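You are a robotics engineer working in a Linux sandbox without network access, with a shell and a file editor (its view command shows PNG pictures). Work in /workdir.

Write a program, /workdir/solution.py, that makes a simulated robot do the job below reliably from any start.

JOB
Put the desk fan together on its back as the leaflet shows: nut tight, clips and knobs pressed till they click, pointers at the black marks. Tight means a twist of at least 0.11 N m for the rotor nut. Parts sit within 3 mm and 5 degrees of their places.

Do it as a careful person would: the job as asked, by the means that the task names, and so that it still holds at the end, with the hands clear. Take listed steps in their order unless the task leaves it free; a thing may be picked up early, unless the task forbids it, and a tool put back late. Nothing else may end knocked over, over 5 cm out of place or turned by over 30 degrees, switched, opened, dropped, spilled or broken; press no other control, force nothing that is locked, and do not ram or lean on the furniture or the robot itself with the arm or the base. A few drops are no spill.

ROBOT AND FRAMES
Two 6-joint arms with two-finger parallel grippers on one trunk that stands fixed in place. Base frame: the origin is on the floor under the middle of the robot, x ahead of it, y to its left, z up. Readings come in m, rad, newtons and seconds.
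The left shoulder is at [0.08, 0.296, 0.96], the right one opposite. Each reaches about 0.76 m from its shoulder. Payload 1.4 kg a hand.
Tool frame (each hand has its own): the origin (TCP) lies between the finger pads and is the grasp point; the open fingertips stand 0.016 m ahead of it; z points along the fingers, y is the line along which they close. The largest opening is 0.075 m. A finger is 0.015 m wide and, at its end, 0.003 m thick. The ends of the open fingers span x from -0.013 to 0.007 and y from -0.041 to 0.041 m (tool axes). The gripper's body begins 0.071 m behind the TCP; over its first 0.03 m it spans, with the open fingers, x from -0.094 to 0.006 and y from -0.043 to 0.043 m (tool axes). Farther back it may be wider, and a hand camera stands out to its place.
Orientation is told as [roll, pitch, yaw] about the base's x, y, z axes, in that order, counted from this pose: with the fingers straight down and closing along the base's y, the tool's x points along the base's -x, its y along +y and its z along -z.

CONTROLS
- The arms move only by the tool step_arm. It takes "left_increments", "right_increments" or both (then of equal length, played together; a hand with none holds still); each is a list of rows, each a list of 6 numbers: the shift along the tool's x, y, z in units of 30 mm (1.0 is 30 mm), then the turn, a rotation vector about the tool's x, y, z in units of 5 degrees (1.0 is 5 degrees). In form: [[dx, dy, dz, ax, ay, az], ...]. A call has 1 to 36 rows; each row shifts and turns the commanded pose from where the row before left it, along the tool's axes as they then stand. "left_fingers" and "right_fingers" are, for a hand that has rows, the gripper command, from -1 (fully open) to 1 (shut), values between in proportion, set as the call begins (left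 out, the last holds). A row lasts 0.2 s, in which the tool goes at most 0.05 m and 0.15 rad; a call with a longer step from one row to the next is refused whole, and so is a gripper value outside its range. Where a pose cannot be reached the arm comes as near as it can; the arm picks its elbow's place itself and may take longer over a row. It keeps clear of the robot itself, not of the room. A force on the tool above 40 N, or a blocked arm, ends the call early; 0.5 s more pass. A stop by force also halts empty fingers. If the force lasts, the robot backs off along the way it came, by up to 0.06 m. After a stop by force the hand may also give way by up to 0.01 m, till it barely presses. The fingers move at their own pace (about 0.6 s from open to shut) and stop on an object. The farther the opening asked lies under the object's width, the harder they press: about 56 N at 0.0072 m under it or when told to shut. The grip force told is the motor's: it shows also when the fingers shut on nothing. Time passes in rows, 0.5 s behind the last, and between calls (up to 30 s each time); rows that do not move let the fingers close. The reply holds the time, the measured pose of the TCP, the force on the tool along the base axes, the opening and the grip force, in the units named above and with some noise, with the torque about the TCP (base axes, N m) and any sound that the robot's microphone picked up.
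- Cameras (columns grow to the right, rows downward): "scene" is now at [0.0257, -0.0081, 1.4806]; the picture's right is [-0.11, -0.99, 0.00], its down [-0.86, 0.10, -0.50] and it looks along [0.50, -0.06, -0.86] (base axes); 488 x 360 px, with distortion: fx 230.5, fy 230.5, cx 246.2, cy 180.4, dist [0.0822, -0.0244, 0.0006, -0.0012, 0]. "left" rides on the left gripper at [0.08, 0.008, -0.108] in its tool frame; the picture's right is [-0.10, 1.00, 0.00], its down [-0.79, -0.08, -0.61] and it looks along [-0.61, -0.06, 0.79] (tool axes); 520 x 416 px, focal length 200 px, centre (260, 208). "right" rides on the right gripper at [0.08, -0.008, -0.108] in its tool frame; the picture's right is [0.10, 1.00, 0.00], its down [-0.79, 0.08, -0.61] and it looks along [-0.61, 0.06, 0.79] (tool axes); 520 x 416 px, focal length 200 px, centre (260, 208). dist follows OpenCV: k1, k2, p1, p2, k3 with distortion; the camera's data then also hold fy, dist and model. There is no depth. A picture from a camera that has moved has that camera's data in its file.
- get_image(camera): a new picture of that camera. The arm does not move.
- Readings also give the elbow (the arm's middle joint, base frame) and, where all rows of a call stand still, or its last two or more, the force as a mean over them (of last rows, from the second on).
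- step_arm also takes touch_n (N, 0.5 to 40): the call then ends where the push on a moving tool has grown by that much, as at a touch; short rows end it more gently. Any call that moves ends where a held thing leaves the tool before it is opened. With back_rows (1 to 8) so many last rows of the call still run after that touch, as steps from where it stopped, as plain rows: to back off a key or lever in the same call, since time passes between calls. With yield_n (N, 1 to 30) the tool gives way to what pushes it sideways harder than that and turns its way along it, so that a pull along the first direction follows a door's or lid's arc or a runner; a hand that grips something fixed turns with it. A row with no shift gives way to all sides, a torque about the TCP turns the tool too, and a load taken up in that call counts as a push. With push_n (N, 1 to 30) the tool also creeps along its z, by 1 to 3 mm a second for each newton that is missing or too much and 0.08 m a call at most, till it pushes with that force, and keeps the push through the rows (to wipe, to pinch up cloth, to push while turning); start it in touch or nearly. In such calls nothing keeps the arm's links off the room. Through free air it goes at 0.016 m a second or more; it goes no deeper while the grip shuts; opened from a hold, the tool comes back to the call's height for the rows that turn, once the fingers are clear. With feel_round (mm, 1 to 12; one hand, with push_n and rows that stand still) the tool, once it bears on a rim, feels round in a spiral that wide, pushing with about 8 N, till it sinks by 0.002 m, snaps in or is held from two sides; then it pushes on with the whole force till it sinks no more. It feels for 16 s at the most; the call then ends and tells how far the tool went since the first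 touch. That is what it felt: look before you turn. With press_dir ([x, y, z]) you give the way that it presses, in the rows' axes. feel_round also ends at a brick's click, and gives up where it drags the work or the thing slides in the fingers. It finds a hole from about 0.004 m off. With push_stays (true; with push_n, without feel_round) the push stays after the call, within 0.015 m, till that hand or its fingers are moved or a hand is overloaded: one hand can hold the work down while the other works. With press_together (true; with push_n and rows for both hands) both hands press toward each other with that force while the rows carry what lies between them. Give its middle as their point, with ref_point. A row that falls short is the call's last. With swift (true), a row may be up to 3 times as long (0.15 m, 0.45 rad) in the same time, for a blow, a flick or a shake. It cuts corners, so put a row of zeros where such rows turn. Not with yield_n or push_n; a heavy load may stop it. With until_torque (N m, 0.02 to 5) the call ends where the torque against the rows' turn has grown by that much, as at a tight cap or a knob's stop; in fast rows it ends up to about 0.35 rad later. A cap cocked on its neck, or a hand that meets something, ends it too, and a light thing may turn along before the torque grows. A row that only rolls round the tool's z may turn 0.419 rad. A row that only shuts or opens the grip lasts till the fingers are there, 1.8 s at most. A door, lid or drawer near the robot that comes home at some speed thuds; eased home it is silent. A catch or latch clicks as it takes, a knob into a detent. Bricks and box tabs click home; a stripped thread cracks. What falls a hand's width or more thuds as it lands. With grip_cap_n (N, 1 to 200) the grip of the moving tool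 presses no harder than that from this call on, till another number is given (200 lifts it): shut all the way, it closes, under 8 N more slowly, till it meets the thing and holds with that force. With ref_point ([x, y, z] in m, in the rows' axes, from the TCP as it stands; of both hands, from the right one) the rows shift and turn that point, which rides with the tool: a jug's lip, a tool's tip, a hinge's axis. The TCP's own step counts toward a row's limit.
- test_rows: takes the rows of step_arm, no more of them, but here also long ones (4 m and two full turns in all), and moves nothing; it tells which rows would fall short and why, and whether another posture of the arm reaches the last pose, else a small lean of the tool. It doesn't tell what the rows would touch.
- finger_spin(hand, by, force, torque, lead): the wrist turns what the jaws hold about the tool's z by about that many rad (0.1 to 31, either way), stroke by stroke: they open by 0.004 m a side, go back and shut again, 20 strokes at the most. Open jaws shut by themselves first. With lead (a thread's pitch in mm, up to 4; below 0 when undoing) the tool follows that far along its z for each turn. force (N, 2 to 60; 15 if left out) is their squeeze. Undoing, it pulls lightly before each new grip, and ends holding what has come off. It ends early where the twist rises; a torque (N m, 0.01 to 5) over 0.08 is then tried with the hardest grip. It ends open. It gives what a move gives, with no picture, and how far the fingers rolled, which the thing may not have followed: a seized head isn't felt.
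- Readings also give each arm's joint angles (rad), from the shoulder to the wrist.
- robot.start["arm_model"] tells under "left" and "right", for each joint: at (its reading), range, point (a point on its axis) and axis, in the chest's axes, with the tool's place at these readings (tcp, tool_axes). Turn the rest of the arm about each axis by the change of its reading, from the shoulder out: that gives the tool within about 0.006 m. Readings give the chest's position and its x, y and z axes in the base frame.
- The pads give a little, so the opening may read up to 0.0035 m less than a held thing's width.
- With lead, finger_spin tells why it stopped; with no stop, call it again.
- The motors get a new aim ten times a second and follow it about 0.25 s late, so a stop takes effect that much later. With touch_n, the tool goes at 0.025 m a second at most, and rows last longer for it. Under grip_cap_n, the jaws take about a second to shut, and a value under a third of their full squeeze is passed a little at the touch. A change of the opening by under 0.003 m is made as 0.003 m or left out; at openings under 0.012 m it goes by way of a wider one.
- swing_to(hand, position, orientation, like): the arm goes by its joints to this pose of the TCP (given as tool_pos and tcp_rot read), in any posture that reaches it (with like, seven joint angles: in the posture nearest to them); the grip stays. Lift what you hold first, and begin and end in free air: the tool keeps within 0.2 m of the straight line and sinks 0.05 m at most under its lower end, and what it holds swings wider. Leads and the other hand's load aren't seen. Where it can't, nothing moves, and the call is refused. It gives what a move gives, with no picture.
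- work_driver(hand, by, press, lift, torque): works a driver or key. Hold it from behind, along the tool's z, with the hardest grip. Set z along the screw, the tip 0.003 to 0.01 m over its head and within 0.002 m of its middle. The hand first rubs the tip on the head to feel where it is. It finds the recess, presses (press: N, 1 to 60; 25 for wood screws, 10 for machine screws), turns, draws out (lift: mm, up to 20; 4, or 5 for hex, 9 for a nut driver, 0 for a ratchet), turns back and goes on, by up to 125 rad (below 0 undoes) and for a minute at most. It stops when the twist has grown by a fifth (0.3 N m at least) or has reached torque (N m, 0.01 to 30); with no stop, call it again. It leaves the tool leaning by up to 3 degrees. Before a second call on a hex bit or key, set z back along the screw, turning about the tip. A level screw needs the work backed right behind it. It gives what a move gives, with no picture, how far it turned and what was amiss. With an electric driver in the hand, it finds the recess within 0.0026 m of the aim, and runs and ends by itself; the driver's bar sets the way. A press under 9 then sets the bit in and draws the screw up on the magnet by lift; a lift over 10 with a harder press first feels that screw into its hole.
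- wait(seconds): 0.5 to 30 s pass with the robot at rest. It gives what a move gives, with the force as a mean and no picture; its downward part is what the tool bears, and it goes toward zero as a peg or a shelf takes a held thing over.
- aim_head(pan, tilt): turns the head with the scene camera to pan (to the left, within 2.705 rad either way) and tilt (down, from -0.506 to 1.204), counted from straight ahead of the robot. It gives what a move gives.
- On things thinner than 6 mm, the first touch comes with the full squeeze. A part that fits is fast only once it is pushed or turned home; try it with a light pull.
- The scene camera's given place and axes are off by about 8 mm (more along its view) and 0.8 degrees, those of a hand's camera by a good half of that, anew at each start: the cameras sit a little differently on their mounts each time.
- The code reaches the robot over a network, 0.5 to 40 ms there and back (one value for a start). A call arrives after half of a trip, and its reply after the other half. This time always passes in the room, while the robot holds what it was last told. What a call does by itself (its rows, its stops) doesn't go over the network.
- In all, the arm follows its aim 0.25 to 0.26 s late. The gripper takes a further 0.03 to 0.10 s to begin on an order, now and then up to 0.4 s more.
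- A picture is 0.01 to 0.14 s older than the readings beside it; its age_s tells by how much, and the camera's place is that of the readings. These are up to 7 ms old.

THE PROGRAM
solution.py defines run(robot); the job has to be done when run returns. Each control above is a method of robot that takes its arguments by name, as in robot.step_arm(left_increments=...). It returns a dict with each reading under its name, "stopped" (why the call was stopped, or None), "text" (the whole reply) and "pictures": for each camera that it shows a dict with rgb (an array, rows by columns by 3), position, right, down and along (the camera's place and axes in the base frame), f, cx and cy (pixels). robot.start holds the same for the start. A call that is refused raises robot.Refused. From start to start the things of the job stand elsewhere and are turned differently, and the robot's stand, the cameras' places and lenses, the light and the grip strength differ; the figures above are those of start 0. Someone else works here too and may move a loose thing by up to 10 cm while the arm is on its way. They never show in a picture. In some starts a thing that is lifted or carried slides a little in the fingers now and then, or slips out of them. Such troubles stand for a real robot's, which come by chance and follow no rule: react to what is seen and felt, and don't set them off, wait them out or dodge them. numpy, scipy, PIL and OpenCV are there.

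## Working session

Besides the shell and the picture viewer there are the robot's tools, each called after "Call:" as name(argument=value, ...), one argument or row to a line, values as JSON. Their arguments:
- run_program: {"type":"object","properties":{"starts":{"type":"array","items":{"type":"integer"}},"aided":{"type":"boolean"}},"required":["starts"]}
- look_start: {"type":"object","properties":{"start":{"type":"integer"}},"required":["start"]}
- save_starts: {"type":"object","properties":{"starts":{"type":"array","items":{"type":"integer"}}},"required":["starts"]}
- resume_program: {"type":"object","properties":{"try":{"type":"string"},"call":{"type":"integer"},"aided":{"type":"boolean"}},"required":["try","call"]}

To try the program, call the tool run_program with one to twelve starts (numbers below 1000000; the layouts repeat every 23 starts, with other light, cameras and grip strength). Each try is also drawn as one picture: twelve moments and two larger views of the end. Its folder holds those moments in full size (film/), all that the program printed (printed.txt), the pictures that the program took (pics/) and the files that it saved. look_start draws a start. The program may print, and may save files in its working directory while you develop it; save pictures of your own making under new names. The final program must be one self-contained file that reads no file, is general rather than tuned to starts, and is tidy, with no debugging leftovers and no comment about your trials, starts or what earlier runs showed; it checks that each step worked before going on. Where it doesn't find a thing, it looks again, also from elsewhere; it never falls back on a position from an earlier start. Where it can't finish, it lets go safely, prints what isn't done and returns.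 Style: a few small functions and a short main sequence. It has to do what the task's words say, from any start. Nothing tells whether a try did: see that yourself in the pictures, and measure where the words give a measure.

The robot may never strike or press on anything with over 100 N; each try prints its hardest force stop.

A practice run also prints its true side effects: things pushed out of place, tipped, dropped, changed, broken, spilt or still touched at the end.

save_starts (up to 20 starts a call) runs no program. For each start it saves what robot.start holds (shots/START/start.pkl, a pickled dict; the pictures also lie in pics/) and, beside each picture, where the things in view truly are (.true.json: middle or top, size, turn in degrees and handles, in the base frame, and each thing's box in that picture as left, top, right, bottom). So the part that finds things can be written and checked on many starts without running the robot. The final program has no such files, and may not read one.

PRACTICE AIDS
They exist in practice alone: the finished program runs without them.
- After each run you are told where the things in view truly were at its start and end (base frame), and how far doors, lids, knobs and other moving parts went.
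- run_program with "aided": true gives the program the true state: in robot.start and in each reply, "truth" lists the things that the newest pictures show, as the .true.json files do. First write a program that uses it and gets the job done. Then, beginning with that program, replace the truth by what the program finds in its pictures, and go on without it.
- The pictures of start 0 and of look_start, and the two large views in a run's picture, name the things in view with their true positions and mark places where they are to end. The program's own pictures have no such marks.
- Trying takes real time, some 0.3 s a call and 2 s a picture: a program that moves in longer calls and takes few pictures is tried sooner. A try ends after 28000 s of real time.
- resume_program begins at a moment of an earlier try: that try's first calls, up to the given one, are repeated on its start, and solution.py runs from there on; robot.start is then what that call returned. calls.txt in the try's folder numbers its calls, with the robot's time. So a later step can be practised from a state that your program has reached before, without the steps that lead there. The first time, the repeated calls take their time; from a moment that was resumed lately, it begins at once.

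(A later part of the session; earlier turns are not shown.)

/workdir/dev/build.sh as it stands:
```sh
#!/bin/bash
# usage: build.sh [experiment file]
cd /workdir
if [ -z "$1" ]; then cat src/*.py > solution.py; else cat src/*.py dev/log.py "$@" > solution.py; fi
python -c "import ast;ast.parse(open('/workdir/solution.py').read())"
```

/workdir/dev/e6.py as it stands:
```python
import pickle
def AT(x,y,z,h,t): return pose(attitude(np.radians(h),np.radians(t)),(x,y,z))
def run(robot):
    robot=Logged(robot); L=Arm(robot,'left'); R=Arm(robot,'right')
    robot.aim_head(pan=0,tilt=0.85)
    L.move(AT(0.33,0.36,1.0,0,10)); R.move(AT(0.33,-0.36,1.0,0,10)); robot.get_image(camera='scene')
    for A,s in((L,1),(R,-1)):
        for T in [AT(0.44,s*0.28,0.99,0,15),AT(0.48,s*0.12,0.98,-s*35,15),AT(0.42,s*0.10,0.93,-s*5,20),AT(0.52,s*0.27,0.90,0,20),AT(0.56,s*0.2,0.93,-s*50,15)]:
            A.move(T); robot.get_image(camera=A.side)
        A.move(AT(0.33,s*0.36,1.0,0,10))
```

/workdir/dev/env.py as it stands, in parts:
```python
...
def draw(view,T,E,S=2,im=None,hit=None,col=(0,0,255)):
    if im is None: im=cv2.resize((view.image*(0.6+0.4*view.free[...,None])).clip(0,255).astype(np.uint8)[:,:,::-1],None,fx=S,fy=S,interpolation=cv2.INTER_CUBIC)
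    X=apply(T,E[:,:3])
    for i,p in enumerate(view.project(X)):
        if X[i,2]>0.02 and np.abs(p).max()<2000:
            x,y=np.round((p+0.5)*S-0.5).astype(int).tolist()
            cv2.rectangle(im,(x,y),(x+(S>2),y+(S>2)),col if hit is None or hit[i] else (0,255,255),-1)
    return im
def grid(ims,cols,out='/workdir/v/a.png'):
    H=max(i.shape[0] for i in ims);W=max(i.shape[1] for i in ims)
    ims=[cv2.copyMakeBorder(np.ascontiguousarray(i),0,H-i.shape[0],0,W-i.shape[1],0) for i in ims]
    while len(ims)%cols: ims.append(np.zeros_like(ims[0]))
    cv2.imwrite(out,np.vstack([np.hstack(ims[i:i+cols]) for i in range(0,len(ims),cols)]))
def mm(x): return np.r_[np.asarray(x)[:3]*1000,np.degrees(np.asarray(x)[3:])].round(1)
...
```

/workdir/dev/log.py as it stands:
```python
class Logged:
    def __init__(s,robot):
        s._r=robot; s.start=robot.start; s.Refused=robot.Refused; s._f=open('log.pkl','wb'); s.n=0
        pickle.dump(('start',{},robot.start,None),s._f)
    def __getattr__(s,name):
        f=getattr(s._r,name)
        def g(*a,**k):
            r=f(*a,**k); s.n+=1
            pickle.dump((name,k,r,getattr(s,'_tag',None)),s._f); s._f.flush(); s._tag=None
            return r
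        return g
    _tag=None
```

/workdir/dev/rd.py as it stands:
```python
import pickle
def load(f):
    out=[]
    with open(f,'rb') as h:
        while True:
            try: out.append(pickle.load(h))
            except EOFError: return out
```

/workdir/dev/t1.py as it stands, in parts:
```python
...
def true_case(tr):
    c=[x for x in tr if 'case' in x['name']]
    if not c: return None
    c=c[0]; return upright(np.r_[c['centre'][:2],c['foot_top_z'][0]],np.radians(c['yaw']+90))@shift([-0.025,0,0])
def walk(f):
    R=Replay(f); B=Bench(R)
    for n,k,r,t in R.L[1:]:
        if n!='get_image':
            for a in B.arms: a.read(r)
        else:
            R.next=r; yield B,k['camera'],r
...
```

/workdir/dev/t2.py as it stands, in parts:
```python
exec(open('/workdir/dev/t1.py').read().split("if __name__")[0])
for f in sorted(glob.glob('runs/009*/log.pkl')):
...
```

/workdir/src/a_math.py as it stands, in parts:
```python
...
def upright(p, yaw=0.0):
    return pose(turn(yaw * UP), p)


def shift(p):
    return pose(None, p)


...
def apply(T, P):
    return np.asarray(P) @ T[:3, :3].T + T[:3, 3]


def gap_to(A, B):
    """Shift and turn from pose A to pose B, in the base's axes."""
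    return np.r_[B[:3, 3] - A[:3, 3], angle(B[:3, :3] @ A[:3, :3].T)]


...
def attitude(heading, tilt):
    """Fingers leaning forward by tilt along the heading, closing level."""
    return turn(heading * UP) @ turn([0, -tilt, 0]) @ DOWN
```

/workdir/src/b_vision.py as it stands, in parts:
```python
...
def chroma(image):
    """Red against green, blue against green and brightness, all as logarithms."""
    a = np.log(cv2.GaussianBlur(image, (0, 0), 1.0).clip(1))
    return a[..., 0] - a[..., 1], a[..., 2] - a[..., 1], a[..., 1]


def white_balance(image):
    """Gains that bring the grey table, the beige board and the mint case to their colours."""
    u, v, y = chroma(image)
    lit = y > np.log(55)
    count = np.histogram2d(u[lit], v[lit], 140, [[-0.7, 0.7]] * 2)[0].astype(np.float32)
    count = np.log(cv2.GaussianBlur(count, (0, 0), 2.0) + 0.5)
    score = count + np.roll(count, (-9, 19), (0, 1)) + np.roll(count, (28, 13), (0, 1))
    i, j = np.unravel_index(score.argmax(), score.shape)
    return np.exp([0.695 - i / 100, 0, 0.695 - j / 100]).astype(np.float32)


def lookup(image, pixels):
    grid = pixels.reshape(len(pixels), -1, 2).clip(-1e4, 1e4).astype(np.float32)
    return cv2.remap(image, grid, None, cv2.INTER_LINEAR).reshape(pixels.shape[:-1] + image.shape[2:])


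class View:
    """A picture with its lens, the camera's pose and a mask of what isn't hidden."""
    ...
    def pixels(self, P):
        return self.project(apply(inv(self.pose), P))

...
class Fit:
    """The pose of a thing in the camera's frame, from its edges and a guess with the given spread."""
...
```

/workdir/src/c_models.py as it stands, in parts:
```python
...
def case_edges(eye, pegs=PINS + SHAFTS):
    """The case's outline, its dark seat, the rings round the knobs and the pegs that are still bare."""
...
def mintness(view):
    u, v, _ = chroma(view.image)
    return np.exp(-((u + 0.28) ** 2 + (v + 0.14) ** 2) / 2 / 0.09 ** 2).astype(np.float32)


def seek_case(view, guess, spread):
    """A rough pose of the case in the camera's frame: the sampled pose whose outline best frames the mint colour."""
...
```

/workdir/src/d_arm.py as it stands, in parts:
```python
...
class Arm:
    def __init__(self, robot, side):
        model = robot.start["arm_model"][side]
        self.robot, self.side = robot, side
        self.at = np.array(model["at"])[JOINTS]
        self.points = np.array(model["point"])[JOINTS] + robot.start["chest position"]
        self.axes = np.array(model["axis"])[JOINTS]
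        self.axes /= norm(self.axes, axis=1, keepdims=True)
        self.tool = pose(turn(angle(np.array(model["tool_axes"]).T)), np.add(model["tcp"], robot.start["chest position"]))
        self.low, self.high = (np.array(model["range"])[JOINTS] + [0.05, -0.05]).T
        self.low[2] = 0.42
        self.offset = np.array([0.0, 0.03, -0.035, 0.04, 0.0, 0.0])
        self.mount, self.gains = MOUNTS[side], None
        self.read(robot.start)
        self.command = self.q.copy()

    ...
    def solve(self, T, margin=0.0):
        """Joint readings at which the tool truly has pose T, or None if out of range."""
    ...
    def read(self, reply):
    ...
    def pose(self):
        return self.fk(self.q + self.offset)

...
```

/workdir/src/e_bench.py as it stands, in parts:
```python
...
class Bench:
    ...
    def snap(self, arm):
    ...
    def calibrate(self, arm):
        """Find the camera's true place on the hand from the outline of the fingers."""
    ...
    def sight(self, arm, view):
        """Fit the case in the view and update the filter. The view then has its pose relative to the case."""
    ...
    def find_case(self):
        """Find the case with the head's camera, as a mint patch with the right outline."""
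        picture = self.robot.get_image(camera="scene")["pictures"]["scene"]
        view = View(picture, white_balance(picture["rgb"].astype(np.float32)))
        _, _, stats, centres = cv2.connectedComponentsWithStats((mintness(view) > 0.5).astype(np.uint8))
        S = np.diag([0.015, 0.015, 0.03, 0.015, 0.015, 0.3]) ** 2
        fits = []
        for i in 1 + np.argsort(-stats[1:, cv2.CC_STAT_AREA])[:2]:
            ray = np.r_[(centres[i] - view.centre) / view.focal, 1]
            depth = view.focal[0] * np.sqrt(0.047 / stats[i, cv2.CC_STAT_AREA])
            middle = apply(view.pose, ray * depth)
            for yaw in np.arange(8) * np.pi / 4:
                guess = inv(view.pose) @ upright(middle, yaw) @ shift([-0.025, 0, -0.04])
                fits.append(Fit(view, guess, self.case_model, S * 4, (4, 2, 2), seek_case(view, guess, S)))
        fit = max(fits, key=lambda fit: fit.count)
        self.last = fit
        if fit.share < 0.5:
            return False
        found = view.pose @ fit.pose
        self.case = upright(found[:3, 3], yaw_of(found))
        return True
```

```bash
cd /workdir && python - <<'E'
s=open('src/c_models.py').read()
s=s.replace("""    u, v, _ = chroma(view.image)
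    return np.exp(-((u + 0.28) ** 2 + (v + 0.14) ** 2) / 2 / 0.09 ** 2).astype(np.float32)
""","""    u, v, y = chroma(view.image)
    return ((np.minimum(-u, -v) - 0.02) / 0.07).clip(0, 1) * (y > np.log(35))
""")
open('src/c_models.py','w').write(s)
s=open('src/b_vision.py').read()
s=s.replace("""    score = count + np.roll(count, (-9, 19), (0, 1)) + np.roll(count, (28, 13), (0, 1))
    i, j = np.unravel_index(score.argmax(), score.shape)
    return np.exp([0.695 - i / 100, 0, 0.695 - j / 100]).astype(np.float32)
""","""    near = cv2.dilate(count, np.ones((7, 7)))
    score = count + np.roll(near, (-8, 16), (0, 1)) + np.roll(near, (21, 11), (0, 1))
    i, j = np.unravel_index(score.argmax(), score.shape)
    return np.exp([0.695 - i / 100, 0, 0.695 - j / 100]).astype(np.float32)
""")
open('src/b_vision.py','w').write(s)
s=open('dev/t1.py').read()
s=s.replace("""    if not c: return None
""","""    if not c:
        n=[x for x in tr if x['name']=='rotor nut']
        return upright((0.57,n[0]['centre'][1]-0.15,0.748)) if n else None
""")
open('dev/t1.py','w').write(s)
E
python dev/t1.py 'runs/009*'
```

```text
runs/009_start0/log.pklTraceback (most recent call last):
  File "/workdir/dev/t1.py", line 24, in <module>
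    ok=B.find_case(); print(' scene',ok,B.last.count,B.last.share.round(2),mm(gap_to(W,B.case)),round(time.time()-t0,2)); continue
                                                                              ~~~~~~^^^^^^^^^^
  File "/workdir/src/a_math.py", line 49, in gap_to
    return np.r_[B[:3, 3] - A[:3, 3], angle(B[:3, :3] @ A[:3, :3].T)]
                 ~^^^^^^^
TypeError: 'NoneType' object is not subscriptable
```

```bash
cd /workdir && cat > dev/t2.py <<'E'
exec(open('/workdir/dev/t1.py').read().split("if __name__")[0])
ims=[]
for f in sorted(glob.glob('runs/009*/log.pkl')):
    for B,cam,r in walk(f):
        p=r['pictures'][cam]; g=white_balance(p['rgb'].astype(np.float32)); v=View(p,g)
        W=true_case(r['truth']); ok=B.find_case(); m=mintness(v)
        st=cv2.connectedComponentsWithStats((m > 0.5).astype(np.uint8))[2]
        print(f,g,ok,B.last.count,B.last.share.round(2),mm(gap_to(W,v.pose@B.last.pose)),np.sort(st[1:,4])[-3:])
        T=inv(v.pose)@W; ft=Fit(v,T,case_edges,[.02]*3+[.03]*3,(6,4,2,2)); print('    ',ft.count,ft.share.round(2),mm(gap_to(W,v.pose@ft.pose)))
        v.free=m.astype(np.float32); ims.append(draw(v,B.last.pose,case_edges(inv(B.last.pose)[:3,3]),S=2,hit=B.last.hit)[280:500,340:640]); break
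grid(ims[:8],4)
E
python dev/t2.py
```

```text
runs/009_start0/log.pkl [1.005 1.    1.046] False 134 0.37 [ 2431.   1500.6 -1258.8     0.4    -1.1    10. ] [  91  209 2430]
     282 0.78 [-12.7   1.    2.7   0.2  -0.    0.3]
runs/009_start10/log.pkl [1.005  1.     1.0565] False 125 0.35 [ 103.8  -22.6 -180.5   -0.4   -0.5   89.8] [  61  178 1933]
     270 0.75 [ 3.2  1.3 -8.2 -0.5 -0.4 -0. ]
runs/009_start13/log.pkl [1.0565 1.     1.0779] True 286 0.79 [-7.9  2.7  4.6 -0.  -0.   1. ] [  84  234 2281]
     286 0.79 [-8.2  2.7  4.8 -0.   0.   0.9]
runs/009_start14/log.pkl [1.0151 1.     1.046 ] False 138 0.38 [ 2480.3  1529.1 -1301.      0.6    -0.4   -70.5] [  74  174 1999]
     259 0.72 [ -0.2   6.  -10.4   0.1  -0.2  -0.3]
runs/009_start15/log.pkl [1.0779 1.     0.956 ] True 255 0.71 [ 8.7 -8.9  4.3 -0.3 -0.9 -0.8] [  73  158 1733]
     256 0.71 [ 8.1 -9.   5.  -0.3 -0.8 -0.7]
runs/009_start18/log.pkl [1.1677 1.     0.9465] True 276 0.77 [ 2.4  3.1  1.5  0.1 -1.2 -0.9] [  61  228 1950]
     277 0.77 [ 2.1  3.1  1.9  0.1 -1.1 -0.9]
runs/009_start3/log.pkl [1.046 1.    1.046] True 270 0.75 [ 4.  -5.6 12.9  0.  -0.5 -0. ] [  96  234 2489]
     270 0.75 [ 3.7 -5.6 13.1 -0.  -0.5 -0. ]
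runs/009_start6/log.pkl [1.046  1.     1.0672] False 149 0.41 [ -3.4   6.7 -20.9   2.2  -0.1   1.3] [  62  163 1686]
     262 0.73 [ -8.2   3.1 -11.7  -0.1  -0.4   0.3]
```

```bash
cd /workdir && python - <<'E'
s=open('src/e_bench.py').read()
a=s.index("        _, _, stats, centres")
b=s.index("        fit = max(fits")
s=s[:a]+'''        patches = cv2.findContours((mintness(view) > 0.5).astype(np.uint8), cv2.RETR_EXTERNAL, cv2.CHAIN_APPROX_NONE)[0]
        fits = []
        for patch in sorted(patches, key=cv2.contourArea)[-2:]:
            m = cv2.moments(cv2.convexHull(patch))
            ray = np.r_[(np.array([m["m10"], m["m01"]]) / (m["m00"] + 1e-6) - view.centre) / view.focal, 1]
            middle = apply(view.pose, ray * view.focal[0] * np.sqrt(0.047 / (m["m00"] + 1)))
            for yaw in np.arange(12) * np.pi / 6:
                guess = inv(view.pose) @ upright(middle, yaw) @ shift([-0.025, 0, -0.04])
                depth = np.r_[guess[:3, :3].T @ ray * 0.04, 0, 0, 0]
                S = np.diag([0.01, 0.01, 0.01, 0.015, 0.015, 0.15]) ** 2 + np.outer(depth, depth)
                fits.append(Fit(view, guess, self.case_model, S * 4, (5, 3, 2, 2), seek_case(view, guess, S)))
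'''+s[b:]
open('src/e_bench.py','w').write(s)
E
python dev/t1.py 'runs/009*'
```

```text
runs/009_start0/log.pkl
 scene True 282 0.78 [-12.9   1.    2.9   0.    0.    0.3] 1.78
 cal True [ 0.2 -2.6  3.6 -0.2 -0.4  0.2]
   left True 268 0.87 innov [-15.5  -0.2   4.5   0.8   0.7   0.6] case [-3.2 -0.2 -0.5 -0.5] [-0.     0.028 -0.031  0.051  0.013 -0.006] [1.   1.06] 0.07
   left True 290 0.91 innov [ 1.4  0.8  2.7  0.5 -0.2  0.1] case [-6.5  0.8  0.  -0.7] [-0.001  0.018 -0.024  0.055  0.018 -0.011] [1.   1.06] 0.04
   left True 269 0.84 innov [-1.9  1.9 -1.9  0.2  0.1 -0.2] case [-6.7  1.3 -1.  -0.4] [-0.     0.011 -0.007  0.046  0.02  -0.006] [1.   1.06] 0.04
   left True 233 0.86 innov [ 1.1 -2.8  0.4 -0.2 -0.1 -0.2] case [-8.5  1.7  1.6 -0.2] [ 0.002  0.002 -0.005  0.052  0.02  -0.   ] [1.   1.06] 0.04
runs/009_start10/log.pkl
 scene True 270 0.75 [ 3.3  1.3 -8.4  0.   0.  -0. ] 1.75
 cal True [ 2.4 -0.5 -2.4 -0.1  0.1  0.3]
   left True 323 0.91 innov [ 2.9  6.6 -7.9 -3.3 -0.1  1.5] case [  2.3 -10.2  -2.1   0.1] [-0.006  0.033 -0.035  0.032 -0.049  0.037] [1.04 1.04] 0.07
   left True 300 0.88 innov [ 5.3  1.3  2.1  0.5 -0.1  0.1] case [-5.4 -9.3 -3.5 -1. ] [-0.012  0.024 -0.022  0.03  -0.05   0.012] [1.04 1.05] 0.04
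   left True 240 0.83 innov [-2.4  2.2 -1.8  0.2  0.  -0.1] case [-4.7 -8.8 -5.4 -0.5] [-0.011  0.016  0.     0.016 -0.046  0.02 ] [1.04 1.05] 0.04
   left True 241 0.9 innov [ 1.2 -2.1  0.4 -0.2 -0.1 -0.1] case [-5.1 -7.1 -3.  -0.1] [-0.012  0.01   0.001  0.022 -0.046  0.025] [1.04 1.04] 0.04
runs/009_start13/log.pkl
 scene True 286 0.79 [-8.3  2.8  5.   0.   0.   1. ] 1.77
 cal True [-1.3  1.6  0.5  0.2 -0.   0. ]
   left True 265 0.92 innov [-13.1  -3.4   8.9   0.6   3.4   3.6] case [-11.5  -0.2  -5.7  -0.5] [-0.007  0.042 -0.021  0.074  0.013  0.028] [1.   1.09] 0.14
   left True 283 0.93 innov [-0.6  2.9  2.2  0.5  0.   0. ] case [-11.6   0.2  -2.4   0.2] [-0.006  0.027 -0.017  0.086  0.02   0.039] [1.   1.09] 0.03
   left True 181 0.93 innov [ 0.5  1.3 -1.   0.1  0.2 -0. ] case [-13.4   0.3  -0.5   0.2] [-0.007  0.021 -0.014  0.09   0.019  0.039] [1.   1.09] 0.04
   left True 151 0.91 innov [ 0.1 -3.1  1.6 -0.1  0.1 -0.1] case [-14.9   1.8   1.8   0.4] [-0.006  0.01  -0.008  0.096  0.02   0.043] [1.01 1.09] 0.04
runs/009_start14/log.pkl
 scene True 259 0.72 [ -0.    6.  -10.5   0.    0.   -0.3] 1.76
 cal True [-5.7  4.2  4.  -0.2  0.   0.1]
   left True 282 0.85 innov [ -2.1  10.4 -10.1  -1.4  -1.1   0.9] case [ 4.  -6.4 -1.2 -0.4] [-0.005  0.028 -0.037  0.024 -0.021  0.015] [1.   1.07] 0.07
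   left True 281 0.83 innov [ 2.9  1.7  1.5  0.  -0.1  0.1] case [-1.8 -6.2  0.1 -1. ] [-0.009  0.019 -0.031  0.027 -0.023  0.002] [1.   1.07] 0.04
   left True 223 0.83 innov [-3.3  2.1 -1.5  0.1  0.1 -0.2] case [ 0.2 -5.9 -3.2 -0.4] [-0.008  0.012 -0.006  0.009 -0.02   0.012] [1.01 1.07] 0.04
   left True 155 0.75 innov [ 0.4 -2.   0.8 -0.   0.  -0.2] case [-0.5 -4.7 -1.8 -0.3] [-0.007  0.006 -0.003  0.013 -0.019  0.015] [1.01 1.07] 0.04
runs/009_start15/log.pkl
 scene True 256 0.71 [ 8.  -9.   5.1  0.   0.  -0.8] 1.78
 cal True [-3.  -0.7  8.1  0.   0.2 -0. ]
   left True 266 0.88 innov [ 5.6 -0.7  2.9  0.6 -3.7 -2.9] case [11.  -3.2  8.2  0.1] [ 0.006  0.012 -0.053  0.012  0.006 -0.029] [1.06 0.96] 0.14
   left True 298 0.88 innov [ 3.7 -1.   0.9  0.4 -0.2  0.1] case [ 8.6 -3.1  4.3 -0.9] [ 0.003  0.018 -0.05   0.003  0.005 -0.051] [1.07 0.96] 0.04
   left True 283 0.84 innov [-3.8  2.4 -1.   0.1  0.2 -0.1] case [10.4 -2.2 -0.4 -0.2] [ 0.003  0.012 -0.02  -0.019  0.008 -0.04 ] [1.07 0.96] 0.04
   left True 231 0.86 innov [-0.2 -1.2  0.6 -0.1 -0.1 -0.1] case [ 9.9 -1.8 -0.3 -0.2] [ 0.003  0.009 -0.017 -0.02   0.007 -0.04 ] [1.07 0.96] 0.04
runs/009_start18/log.pkl
 scene True 276 0.77 [ 2.1  3.1  1.9  0.   0.  -0.9] 1.79
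 cal True [ 6.1 -3.5 -8.5 -0.1 -0.3  0.1]
   left True 321 0.93 innov [ 1.4 11.4 -1.6 -2.7 -3.7 -0.1] case [ 6.8 -8.8  8.3 -0.4] [-0.003  0.012 -0.052  0.009 -0.042  0.015] [1.03 0.99] 0.14
   left True 310 0.95 innov [ 2.6  0.3  1.2  0.4 -0.1  0.2] case [ 3.5 -8.5  6.9 -1. ] [-0.006  0.01  -0.046  0.007 -0.041  0.002] [1.03 0.99] 0.04
   left True 289 0.87 innov [-4.1  2.5 -0.9  0.1  0.2 -0.1] case [ 5.4 -8.1  1.3 -0.4] [-0.005  0.005 -0.015 -0.018 -0.038  0.013] [1.04 0.99] 0.04
   left True 281 0.95 innov [-1.3 -0.5  0.4 -0.1 -0.1 -0. ] case [ 4.8 -9.2  0.1 -0.7] [-0.003  0.004 -0.009 -0.023 -0.039  0.01 ] [1.03 0.99] 0.04
runs/009_start3/log.pkl
 scene True 270 0.75 [ 3.6 -5.6 13.3  0.   0.  -0. ] 1.79
 cal True [-6.7 -2.3  3.1  0.1 -0.2  0.1]
   left True 258 0.85 innov [-1.2 -2.8 12.2 -0.5 -2.6  0.3] case [ 5.2 -4.5  7.8 -0.2] [ 0.     0.012 -0.05   0.027 -0.005  0.004] [1.03 1.06] 0.14
   left True 279 0.87 innov [ 3.1  0.2  1.1  0.4 -0.   0. ] case [ 1.6 -4.4  6.1 -1. ] [-0.002  0.011 -0.045  0.025 -0.005 -0.013] [1.03 1.06] 0.04
   left True 267 0.8 innov [-4.3  1.6 -1.   0.2 -0.  -0.2] case [ 4.6 -3.2  0.1 -0.3] [-0.002  0.008 -0.015 -0.001 -0.    -0.001] [1.04 1.06] 0.04
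   left True 236 0.89 innov [-0.2 -1.7 -0.3 -0.1 -0.  -0.3] case [ 4.2 -2.8  0.6 -0.2] [-0.001  0.005 -0.013 -0.002 -0.    -0.001] [1.03 1.06] 0.04
runs/009_start6/log.pkl
 scene True 262 0.73 [ -8.1   3.1 -11.8   0.    0.    0.4] 1.78
 cal True [ 1.5  4.4 -2.1 -0.4  0.   0.3]
   left True 313 0.93 innov [-15.7  -1.  -13.5  -1.4  -2.8   2.9] case [ 2.8 -5.   2.7 -1.3] [-0.005  0.02  -0.044  0.009 -0.016  0.022] [1.03 1.07] 0.06
   left True 305 0.89 innov [-0.4  0.7  0.9  0.3  0.   0.2] case [ 2.3 -4.7  3.3 -1.2] [-0.005  0.016 -0.043  0.013 -0.013  0.024] [1.02 1.07] 0.04
   left True 257 0.89 innov [-4.3  3.6 -1.9 -0.   0.   0. ] case [ 5.4 -4.  -1.5 -0.2] [-0.003  0.005 -0.004 -0.015 -0.008  0.042] [1.03 1.07] 0.04
   left True 191 0.92 innov [ 0.1 -0.8  0.7 -0.1 -0.   0.1] case [ 4.6 -4.2 -0.7 -0.2] [-0.002  0.002 -0.002 -0.013 -0.008  0.044] [1.03 1.07] 0.04
```

```bash
cd /workdir && sed -i 's/AT(0.56,s\*0.2,0.93,-s\*50,15)/AT(0.50,s*0.2,0.93,-s*50,20)/; s/for A,s in((L,1),(R,-1))/for A,s in((R,-1),)/' dev/e6.py && sed -i 's/self.offset = np.array(\[0.0, 0.03, -0.035, 0.04, 0.0, 0.0\])/self.offset = np.array([0.0, 0.012, -0.015, 0.015, 0.0, 0.0])/' src/d_arm.py && python - <<'E'
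exec(open('/workdir/dev/env.py').read())
st=pickle.load(open('shots/0/start.pkl','rb'))
class R: start=st
def AT(x,y,z,h,t): return pose(attitude(np.radians(h),np.radians(t)),(x,y,z))
A=Arm(R,'right'); s=-1
for T in [AT(0.44,s*0.28,0.99,0,15),AT(0.48,s*0.12,0.98,-s*35,15),AT(0.42,s*0.10,0.93,-s*5,20),AT(0.52,s*0.27,0.90,0,20),AT(0.50,s*0.2,0.93,-s*50,20)]: print(A.solve(T))
E
dev/build.sh dev/e6.py
```

```text
[0.0535 0.3352 1.3787 1.1542 1.5846 0.0516]
[ 0.4053  0.7073  0.8462  1.3195  1.5179 -0.1988]
[0.5238 0.394  1.5432 0.8738 1.7159 0.4131]
[0.0681 0.5946 1.3629 0.8237 1.594  0.0639]
[ 0.2028  0.5762  1.2663  1.0091  1.3567 -0.64  ]
```

Call:
run_program(
  starts=[0,6,14,15,18],
  aided=true,
)

```text
start 0: the program ran to its end; ended at 15 s after 15 calls; force stops 0; side effects: none; picture: runs/010_start0/film.png
truly, at the start (base frame, m): fan rotor middle [0.649, 0.261, 0.76], turned -90.0 degrees; front grille middle [0.645, -0.17, 0.758], turned -90.0 degrees; rotor nut middle [0.535, 0.2, 0.755], turned 180.0 degrees; grille clip middle [0.51, -0.1, 0.754], turned 180.0 degrees; grille clip middle [0.495, -0.165, 0.754], turned 180.0 degrees; grille clip middle [0.515, -0.271, 0.752], turned 2.0 degrees; grille clip middle [0.49, 0.26, 0.754], turned 180.0 degrees; speed knob middle [0.535, 0.325, 0.756], turned -55.0 degrees; timer knob middle [0.475, 0.325, 0.756], turned -55.0 degrees; room door lever middle [0.338, -0.634, 1.021], turned to -0.0 degrees (shut 0.0, open 40.0); desk fan case middle [0.595, 0.05, 0.786], turned -90.0 degrees; drying board middle [0.595, 0.05, 0.744], turned -90.0 degrees; yellow t-shirt middle [0.593, 0.51, 0.792], its own corners (two of the hem, then the upper outer ends) [[0.704, 0.535, 0.795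], [0.701, 0.46, 0.789], [0.621, 0.443, 0.791], [0.624, 0.573, 0.792]], the middle of its top edge [0.705, 0.512, 0.791], 27% lying open
truly, at the end (base frame, m): fan rotor middle [0.649, 0.261, 0.76], turned -90.0 degrees; front grille middle [0.645, -0.17, 0.758], turned -90.0 degrees; rotor nut middle [0.535, 0.2, 0.755], turned 180.0 degrees; grille clip middle [0.51, -0.1, 0.754], turned 180.0 degrees; grille clip middle [0.495, -0.165, 0.754], turned 180.0 degrees; grille clip middle [0.515, -0.271, 0.752], turned 2.0 degrees; grille clip middle [0.49, 0.26, 0.754], turned 180.0 degrees; speed knob middle [0.535, 0.325, 0.756], turned -55.0 degrees; timer knob middle [0.475, 0.325, 0.756], turned -55.0 degrees; room door lever middle [0.338, -0.634, 1.021], turned to -0.0 degrees (shut 0.0, open 40.0); yellow t-shirt middle [0.593, 0.51, 0.792], its own corners (two of the hem, then the upper outer ends) [[0.704, 0.535, 0.795], [0.701, 0.46, 0.789], [0.621, 0.443, 0.791], [0.624, 0.573, 0.792]], the middle of its top edge [0.705, 0.512, 0.791], 27% lying open; folded t-shirt middle [0.613, 0.502, 0.771], turned -89.0 degrees; folded t-shirt middle [0.611, 0.505, 0.75], turned -91.0 degrees
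truly, parts that move: room door lever turns from 0 (shut) to 40 (open) degrees: -0 at the start, -0 to -0 on the way, -0 at the end

start 6: the program ran to its end; ended at 18 s after 15 calls; force stops 0; side effects: none; picture: runs/010_start6/film.png
truly, at the start (base frame, m): fan rotor middle [0.649, 0.161, 0.76], turned -90.0 degrees; front grille middle [0.645, -0.27, 0.758], turned -90.0 degrees; rotor nut middle [0.535, 0.1, 0.755], turned -180.0 degrees; grille clip middle [0.51, -0.2, 0.754], turned -180.0 degrees; grille clip middle [0.495, -0.265, 0.754], turned -180.0 degrees; grille clip middle [0.687, -0.433, 0.746], turned 72.0 degrees; grille clip middle [0.49, 0.16, 0.754], turned -180.0 degrees; speed knob middle [0.536, 0.24, 0.756], turned -36.0 degrees; timer knob middle [0.475, 0.225, 0.756], turned -55.0 degrees; desk fan case middle [0.595, -0.05, 0.786], turned -90.0 degrees; drying board middle [0.595, -0.05, 0.744], turned -90.0 degrees; yellow t-shirt middle [0.593, 0.41, 0.792], its own corners (two of the hem, then the upper outer ends) [[0.703, 0.436, 0.795], [0.7, 0.36, 0.789], [0.621, 0.343, 0.791], [0.624, 0.473, 0.792]], the middle of its top edge [0.705, 0.412, 0.791], 27% lying open
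truly, at the end (base frame, m): fan rotor middle [0.649, 0.161, 0.76], turned -90.0 degrees; front grille middle [0.645, -0.27, 0.758], turned -90.0 degrees; rotor nut middle [0.535, 0.1, 0.755], turned -180.0 degrees; grille clip middle [0.51, -0.2, 0.754], turned -180.0 degrees; grille clip middle [0.495, -0.265, 0.754], turned -180.0 degrees; grille clip middle [0.687, -0.433, 0.746], turned 72.0 degrees; grille clip middle [0.49, 0.16, 0.754], turned -180.0 degrees; speed knob middle [0.536, 0.24, 0.756], turned -36.0 degrees; timer knob middle [0.475, 0.225, 0.756], turned -55.0 degrees; yellow t-shirt middle [0.593, 0.41, 0.792], its own corners (two of the hem, then the upper outer ends) [[0.703, 0.436, 0.795], [0.7, 0.36, 0.789], [0.621, 0.343, 0.791], [0.624, 0.473, 0.792]], the middle of its top edge [0.705, 0.412, 0.791], 27% lying open; folded t-shirt middle [0.613, 0.402, 0.771], turned -89.0 degrees; folded t-shirt middle [0.611, 0.405, 0.75], turned -91.0 degrees
truly, parts that move: room door lever turns from 0 (shut) to 40 (open) degrees: -0 at the start, -0 to -0 on the way, -0 at the end

start 14: the program ran to its end; ended at 16 s after 15 calls; force stops 0; side effects: none; picture: runs/010_start14/film.png
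truly, at the start (base frame, m): fan rotor middle [0.649, 0.161, 0.76], turned -90.0 degrees; front grille middle [0.645, -0.27, 0.758], turned -90.0 degrees; rotor nut middle [0.535, 0.1, 0.755], turned 180.0 degrees; grille clip middle [0.51, -0.2, 0.754], turned 180.0 degrees; grille clip middle [0.495, -0.265, 0.754], turned 180.0 degrees; grille clip middle [0.472, -0.375, 0.751], turned -167.0 degrees; grille clip middle [0.49, 0.16, 0.754], turned 180.0 degrees; speed knob middle [0.535, 0.225, 0.756], turned -55.0 degrees; timer knob middle [0.475, 0.225, 0.756], turned -55.0 degrees; desk fan case middle [0.595, -0.05, 0.786], turned -90.0 degrees; drying board middle [0.595, -0.05, 0.744], turned -90.0 degrees; yellow t-shirt middle [0.593, 0.41, 0.792], its own corners (two of the hem, then the upper outer ends) [[0.704, 0.435, 0.795], [0.701, 0.36, 0.789], [0.621, 0.343, 0.791], [0.624, 0.473, 0.792]], the middle of its top edge [0.705, 0.412, 0.791], 27% lying open
truly, at the end (base frame, m): fan rotor middle [0.649, 0.161, 0.76], turned -90.0 degrees; front grille middle [0.645, -0.27, 0.758], turned -90.0 degrees; rotor nut middle [0.535, 0.1, 0.755], turned 180.0 degrees; grille clip middle [0.51, -0.2, 0.754], turned 180.0 degrees; grille clip middle [0.495, -0.265, 0.754], turned 180.0 degrees; grille clip middle [0.472, -0.375, 0.751], turned -167.0 degrees; grille clip middle [0.49, 0.16, 0.754], turned 180.0 degrees; speed knob middle [0.535, 0.225, 0.756], turned -55.0 degrees; timer knob middle [0.475, 0.225, 0.756], turned -55.0 degrees; yellow t-shirt middle [0.593, 0.41, 0.792], its own corners (two of the hem, then the upper outer ends) [[0.704, 0.435, 0.795], [0.701, 0.36, 0.789], [0.621, 0.343, 0.791], [0.624, 0.473, 0.792]], the middle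 of its top edge [0.705, 0.412, 0.791], 27% lying open; folded t-shirt middle [0.613, 0.402, 0.771], turned -89.0 degrees; folded t-shirt middle [0.611, 0.405, 0.75], turned -91.0 degrees

start 15: the program ran to its end; ended at 15 s after 15 calls; force stops 0; side effects: none; picture: runs/010_start15/film.png
truly, at the start (base frame, m): fan rotor middle [0.649, 0.261, 0.76], turned -90.0 degrees; front grille middle [0.645, -0.17, 0.758], turned -90.0 degrees; rotor nut middle [0.535, 0.2, 0.755], turned 180.0 degrees; grille clip middle [0.51, -0.1, 0.754], turned 180.0 degrees; grille clip middle [0.495, -0.165, 0.754], turned 180.0 degrees; grille clip middle [0.547, -0.334, 0.746], turned -68.0 degrees; grille clip middle [0.49, 0.26, 0.754], turned 180.0 degrees; speed knob middle [0.522, 0.339, 0.756], turned -177.0 degrees; timer knob middle [0.451, 0.361, 0.756], turned 177.0 degrees; room door lever middle [0.338, -0.634, 1.021], turned to -0.0 degrees (shut 0.0, open 40.0); desk fan case middle [0.595, 0.05, 0.786], turned -90.0 degrees; drying board middle [0.595, 0.05, 0.744], turned -90.0 degrees; yellow t-shirt middle [0.593, 0.51, 0.792], its own corners (two of the hem, then the upper outer ends) [[0.704, 0.535, 0.795], [0.701, 0.46, 0.789], [0.621, 0.443, 0.791], [0.624, 0.573, 0.792]], the middle of its top edge [0.705, 0.512, 0.791], 27% lying open
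truly, at the end (base frame, m): fan rotor middle [0.649, 0.261, 0.76], turned -90.0 degrees; front grille middle [0.645, -0.17, 0.758], turned -90.0 degrees; rotor nut middle [0.535, 0.2, 0.755], turned 180.0 degrees; grille clip middle [0.51, -0.1, 0.754], turned 180.0 degrees; grille clip middle [0.495, -0.165, 0.754], turned 180.0 degrees; grille clip middle [0.547, -0.334, 0.746], turned -68.0 degrees; grille clip middle [0.49, 0.26, 0.754], turned 180.0 degrees; speed knob middle [0.522, 0.339, 0.756], turned -177.0 degrees; timer knob middle [0.451, 0.361, 0.756], turned 177.0 degrees; room door lever middle [0.338, -0.634, 1.021], turned to -0.0 degrees (shut 0.0, open 40.0); yellow t-shirt middle [0.593, 0.51, 0.792], its own corners (two of the hem, then the upper outer ends) [[0.704, 0.535, 0.795], [0.701, 0.46, 0.789], [0.621, 0.443, 0.791], [0.624, 0.573, 0.792]], the middle of its top edge [0.705, 0.512, 0.791], 27% lying open; folded t-shirt middle [0.613, 0.502, 0.771], turned -89.0 degrees; folded t-shirt middle [0.611, 0.505, 0.75], turned -91.0 degrees
truly, parts that move: room door lever turns from 0 (shut) to 40 (open) degrees: -0 at the start, -0 to -0 on the way, -0 at the end

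start 18: the program ran to its end; ended at 15 s after 15 calls; force stops 0; side effects: none; picture: runs/010_start18/film.png
truly, at the start (base frame, m): fan rotor middle [0.649, 0.261, 0.76], turned -90.0 degrees; front grille middle [0.645, -0.17, 0.758], turned -90.0 degrees; rotor nut middle [0.535, 0.2, 0.755], turned 180.0 degrees; grille clip middle [0.51, -0.1, 0.754], turned 180.0 degrees; grille clip middle [0.519, -0.247, 0.754], turned -175.0 degrees; grille clip middle [0.651, -0.337, 0.746], turned 112.0 degrees; grille clip middle [0.49, 0.26, 0.754], turned 180.0 degrees; speed knob middle [0.545, 0.361, 0.756], turned 176.0 degrees; timer knob middle [0.475, 0.325, 0.756], turned -55.0 degrees; room door lever middle [0.338, -0.634, 1.021], turned to -0.0 degrees (shut 0.0, open 40.0); yellow t-shirt middle [0.593, 0.51, 0.792], its own corners (two of the hem, then the upper outer ends) [[0.704, 0.535, 0.795], [0.701, 0.46, 0.789], [0.621, 0.443, 0.791], [0.624, 0.573, 0.792]], the middle of its top edge [0.705, 0.512, 0.791], 27% lying open; desk fan case middle [0.595, 0.05, 0.786], turned -90.0 degrees; drying board middle [0.595, 0.05, 0.744], turned -90.0 degrees
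truly, at the end (base frame, m): fan rotor middle [0.649, 0.261, 0.76], turned -90.0 degrees; front grille middle [0.645, -0.17, 0.758], turned -90.0 degrees; rotor nut middle [0.535, 0.2, 0.755], turned 180.0 degrees; grille clip middle [0.51, -0.1, 0.754], turned 180.0 degrees; grille clip middle [0.519, -0.247, 0.754], turned -175.0 degrees; grille clip middle [0.651, -0.337, 0.746], turned 112.0 degrees; grille clip middle [0.49, 0.26, 0.754], turned 180.0 degrees; speed knob middle [0.545, 0.361, 0.756], turned 176.0 degrees; timer knob middle [0.475, 0.325, 0.756], turned -55.0 degrees; room door lever middle [0.338, -0.634, 1.021], turned to -0.0 degrees (shut 0.0, open 40.0); yellow t-shirt middle [0.593, 0.51, 0.792], its own corners (two of the hem, then the upper outer ends) [[0.704, 0.535, 0.795], [0.701, 0.46, 0.789], [0.621, 0.443, 0.791], [0.624, 0.573, 0.792]], the middle of its top edge [0.705, 0.512, 0.791], 27% lying open; folded t-shirt middle [0.613, 0.502, 0.771], turned -89.0 degrees; folded t-shirt middle [0.611, 0.505, 0.75], turned -91.0 degrees
truly, parts that move: room door lever turns from 0 (shut) to 40 (open) degrees: -0 at the start, -0 to -0 on the way, -0 at the end
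```

```bash
cd /workdir && cat > dev/mk.py <<'E'
# builds a set of calibrated views with true part poses (relative to the estimated case)
exec(open('/workdir/dev/t1.py').read().split("if __name__")[0])
out=[]
for f in sorted(glob.glob('runs/009*/log.pkl')+glob.glob('runs/010*/log.pkl')):
    seen=set(); W=None; k=0; things={}
    for n,kk,r,t in load(f):
        for x in r.get('truth') or []:
            if 'centre' in x: things[(x['name'],tuple(x['centre']))]=x
    things=list(things.values()); W=true_case([x for x in things if x['name']=='rotor nut'])
    for B,cam,r in walk(f):
        if cam=='scene': B.find_case(); continue
        A=B.left if cam=='left' else B.right
        if cam not in seen: seen.add(cam); assert B.calibrate(A)
        v=B.snap(A); ok=B.sight(A,v)
        if not ok: print('no case',f,k,B.last.count,B.last.share)
        v.pose=W@inv(B.case)@v.pose
        out.append((f[9:-8].replace('start','s').lstrip('_')+cam[0]+str(k),v.__dict__,things,W)); k+=1
pickle.dump(out,open('/tmp/views.pkl','wb')); print(len(out))
E
python dev/mk.py
cat >> dev/env.py <<'E'
def views():
    for n,d,th,W in pickle.load(open('/tmp/views.pkl','rb')):
        v=View.__new__(View); v.__dict__=d; yield n,v,th,W
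E
python - <<'E'
exec(open('/workdir/dev/env.py').read())
ims=[]
for n,v,th,W in views():
    if n in('s0r0','s6r0','s14r0','s18r0','s3l0','s15l0'):
        s=1 if 'l' in n else -1
        X,Y=np.meshgrid(np.arange(0.78,0.38,-0.001),W[1,3]+s*0.25+np.arange(0.25,-0.25,-0.001),indexing='ij')
        px=v.pixels(np.dstack([X,Y,0*X+0.76])); ims.append((lookup(v.image,px)*(0.5+0.5*lookup(v.free,px))[...,None]).clip(0,255).astype(np.uint8)[:,:,::-1])
grid(ims,3)
E
```

```text
57
```

View /workdir/v/a.png

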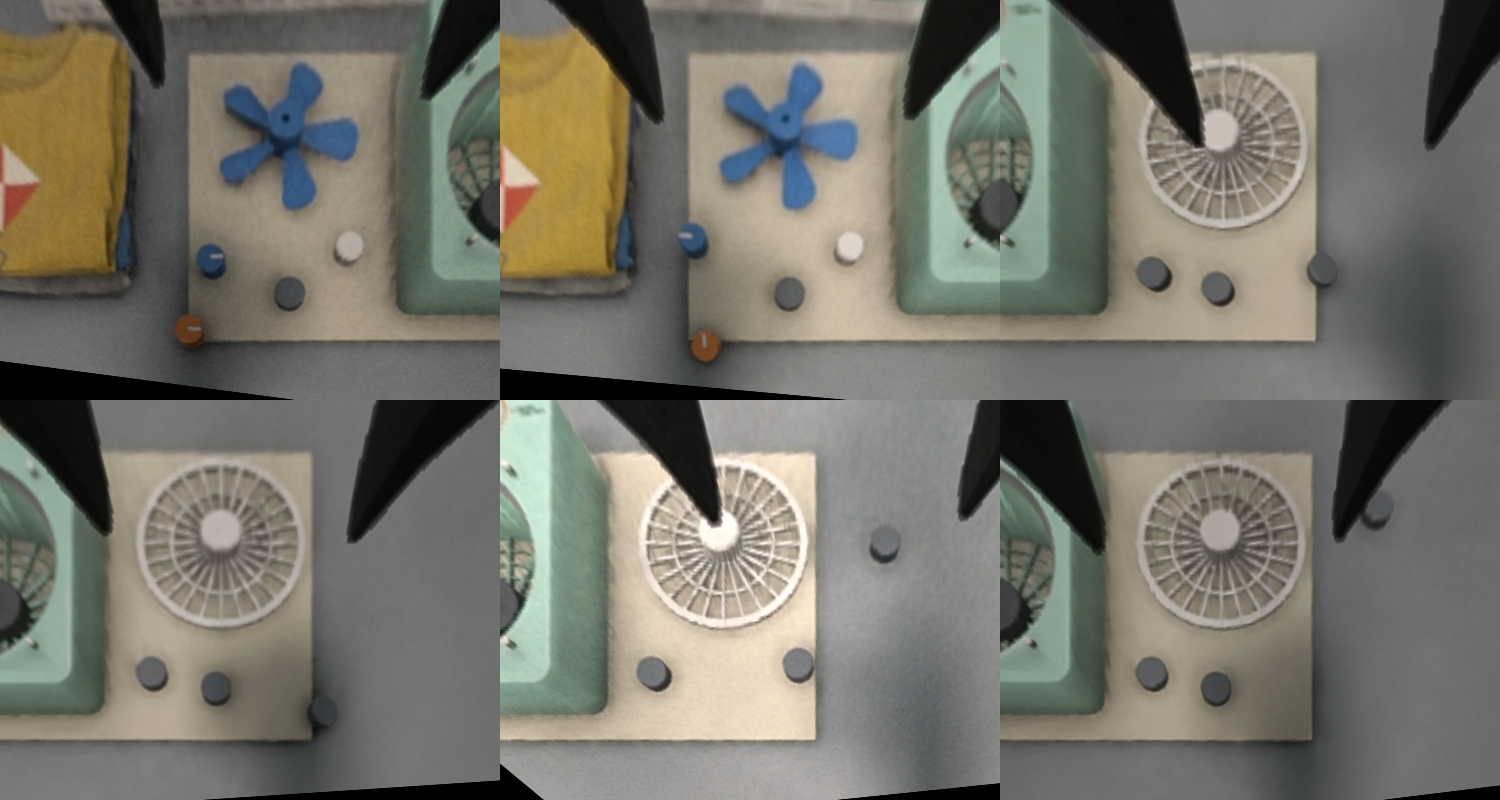

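```bash
cd /workdir && python - <<'E'
exec(open('/workdir/dev/env.py').read())
ims=[]
V=list(views())
def rect(v,c,z,R,st):
    X,Y=np.meshgrid(c[0]+np.arange(R,-R,-st),c[1]+np.arange(R,-R,-st),indexing='ij')
    px=v.pixels(np.dstack([X,Y,0*X+z])).astype(np.float32)
    return (cv2.remap(v.image,px,None,cv2.INTER_CUBIC)*(0.5+0.5*lookup(v.free,px))[...,None]).clip(0,255).astype(np.uint8)[:,:,::-1]
for n,v,th,W in V:
    if n in('s0l3','s18l3','s18l1'):
        c=[x for x in th if x['name']=='fan rotor'][0]['centre']; ims.append(rect(v,c,0.756,0.09,0.0004))
    if n in('s0r3',):
        c=[x for x in th if x['name']=='front grille'][0]['centre']; ims.append(rect(v,c,0.752,0.09,0.0004))
grid(ims,4)
E
```

```text
(no output)
```

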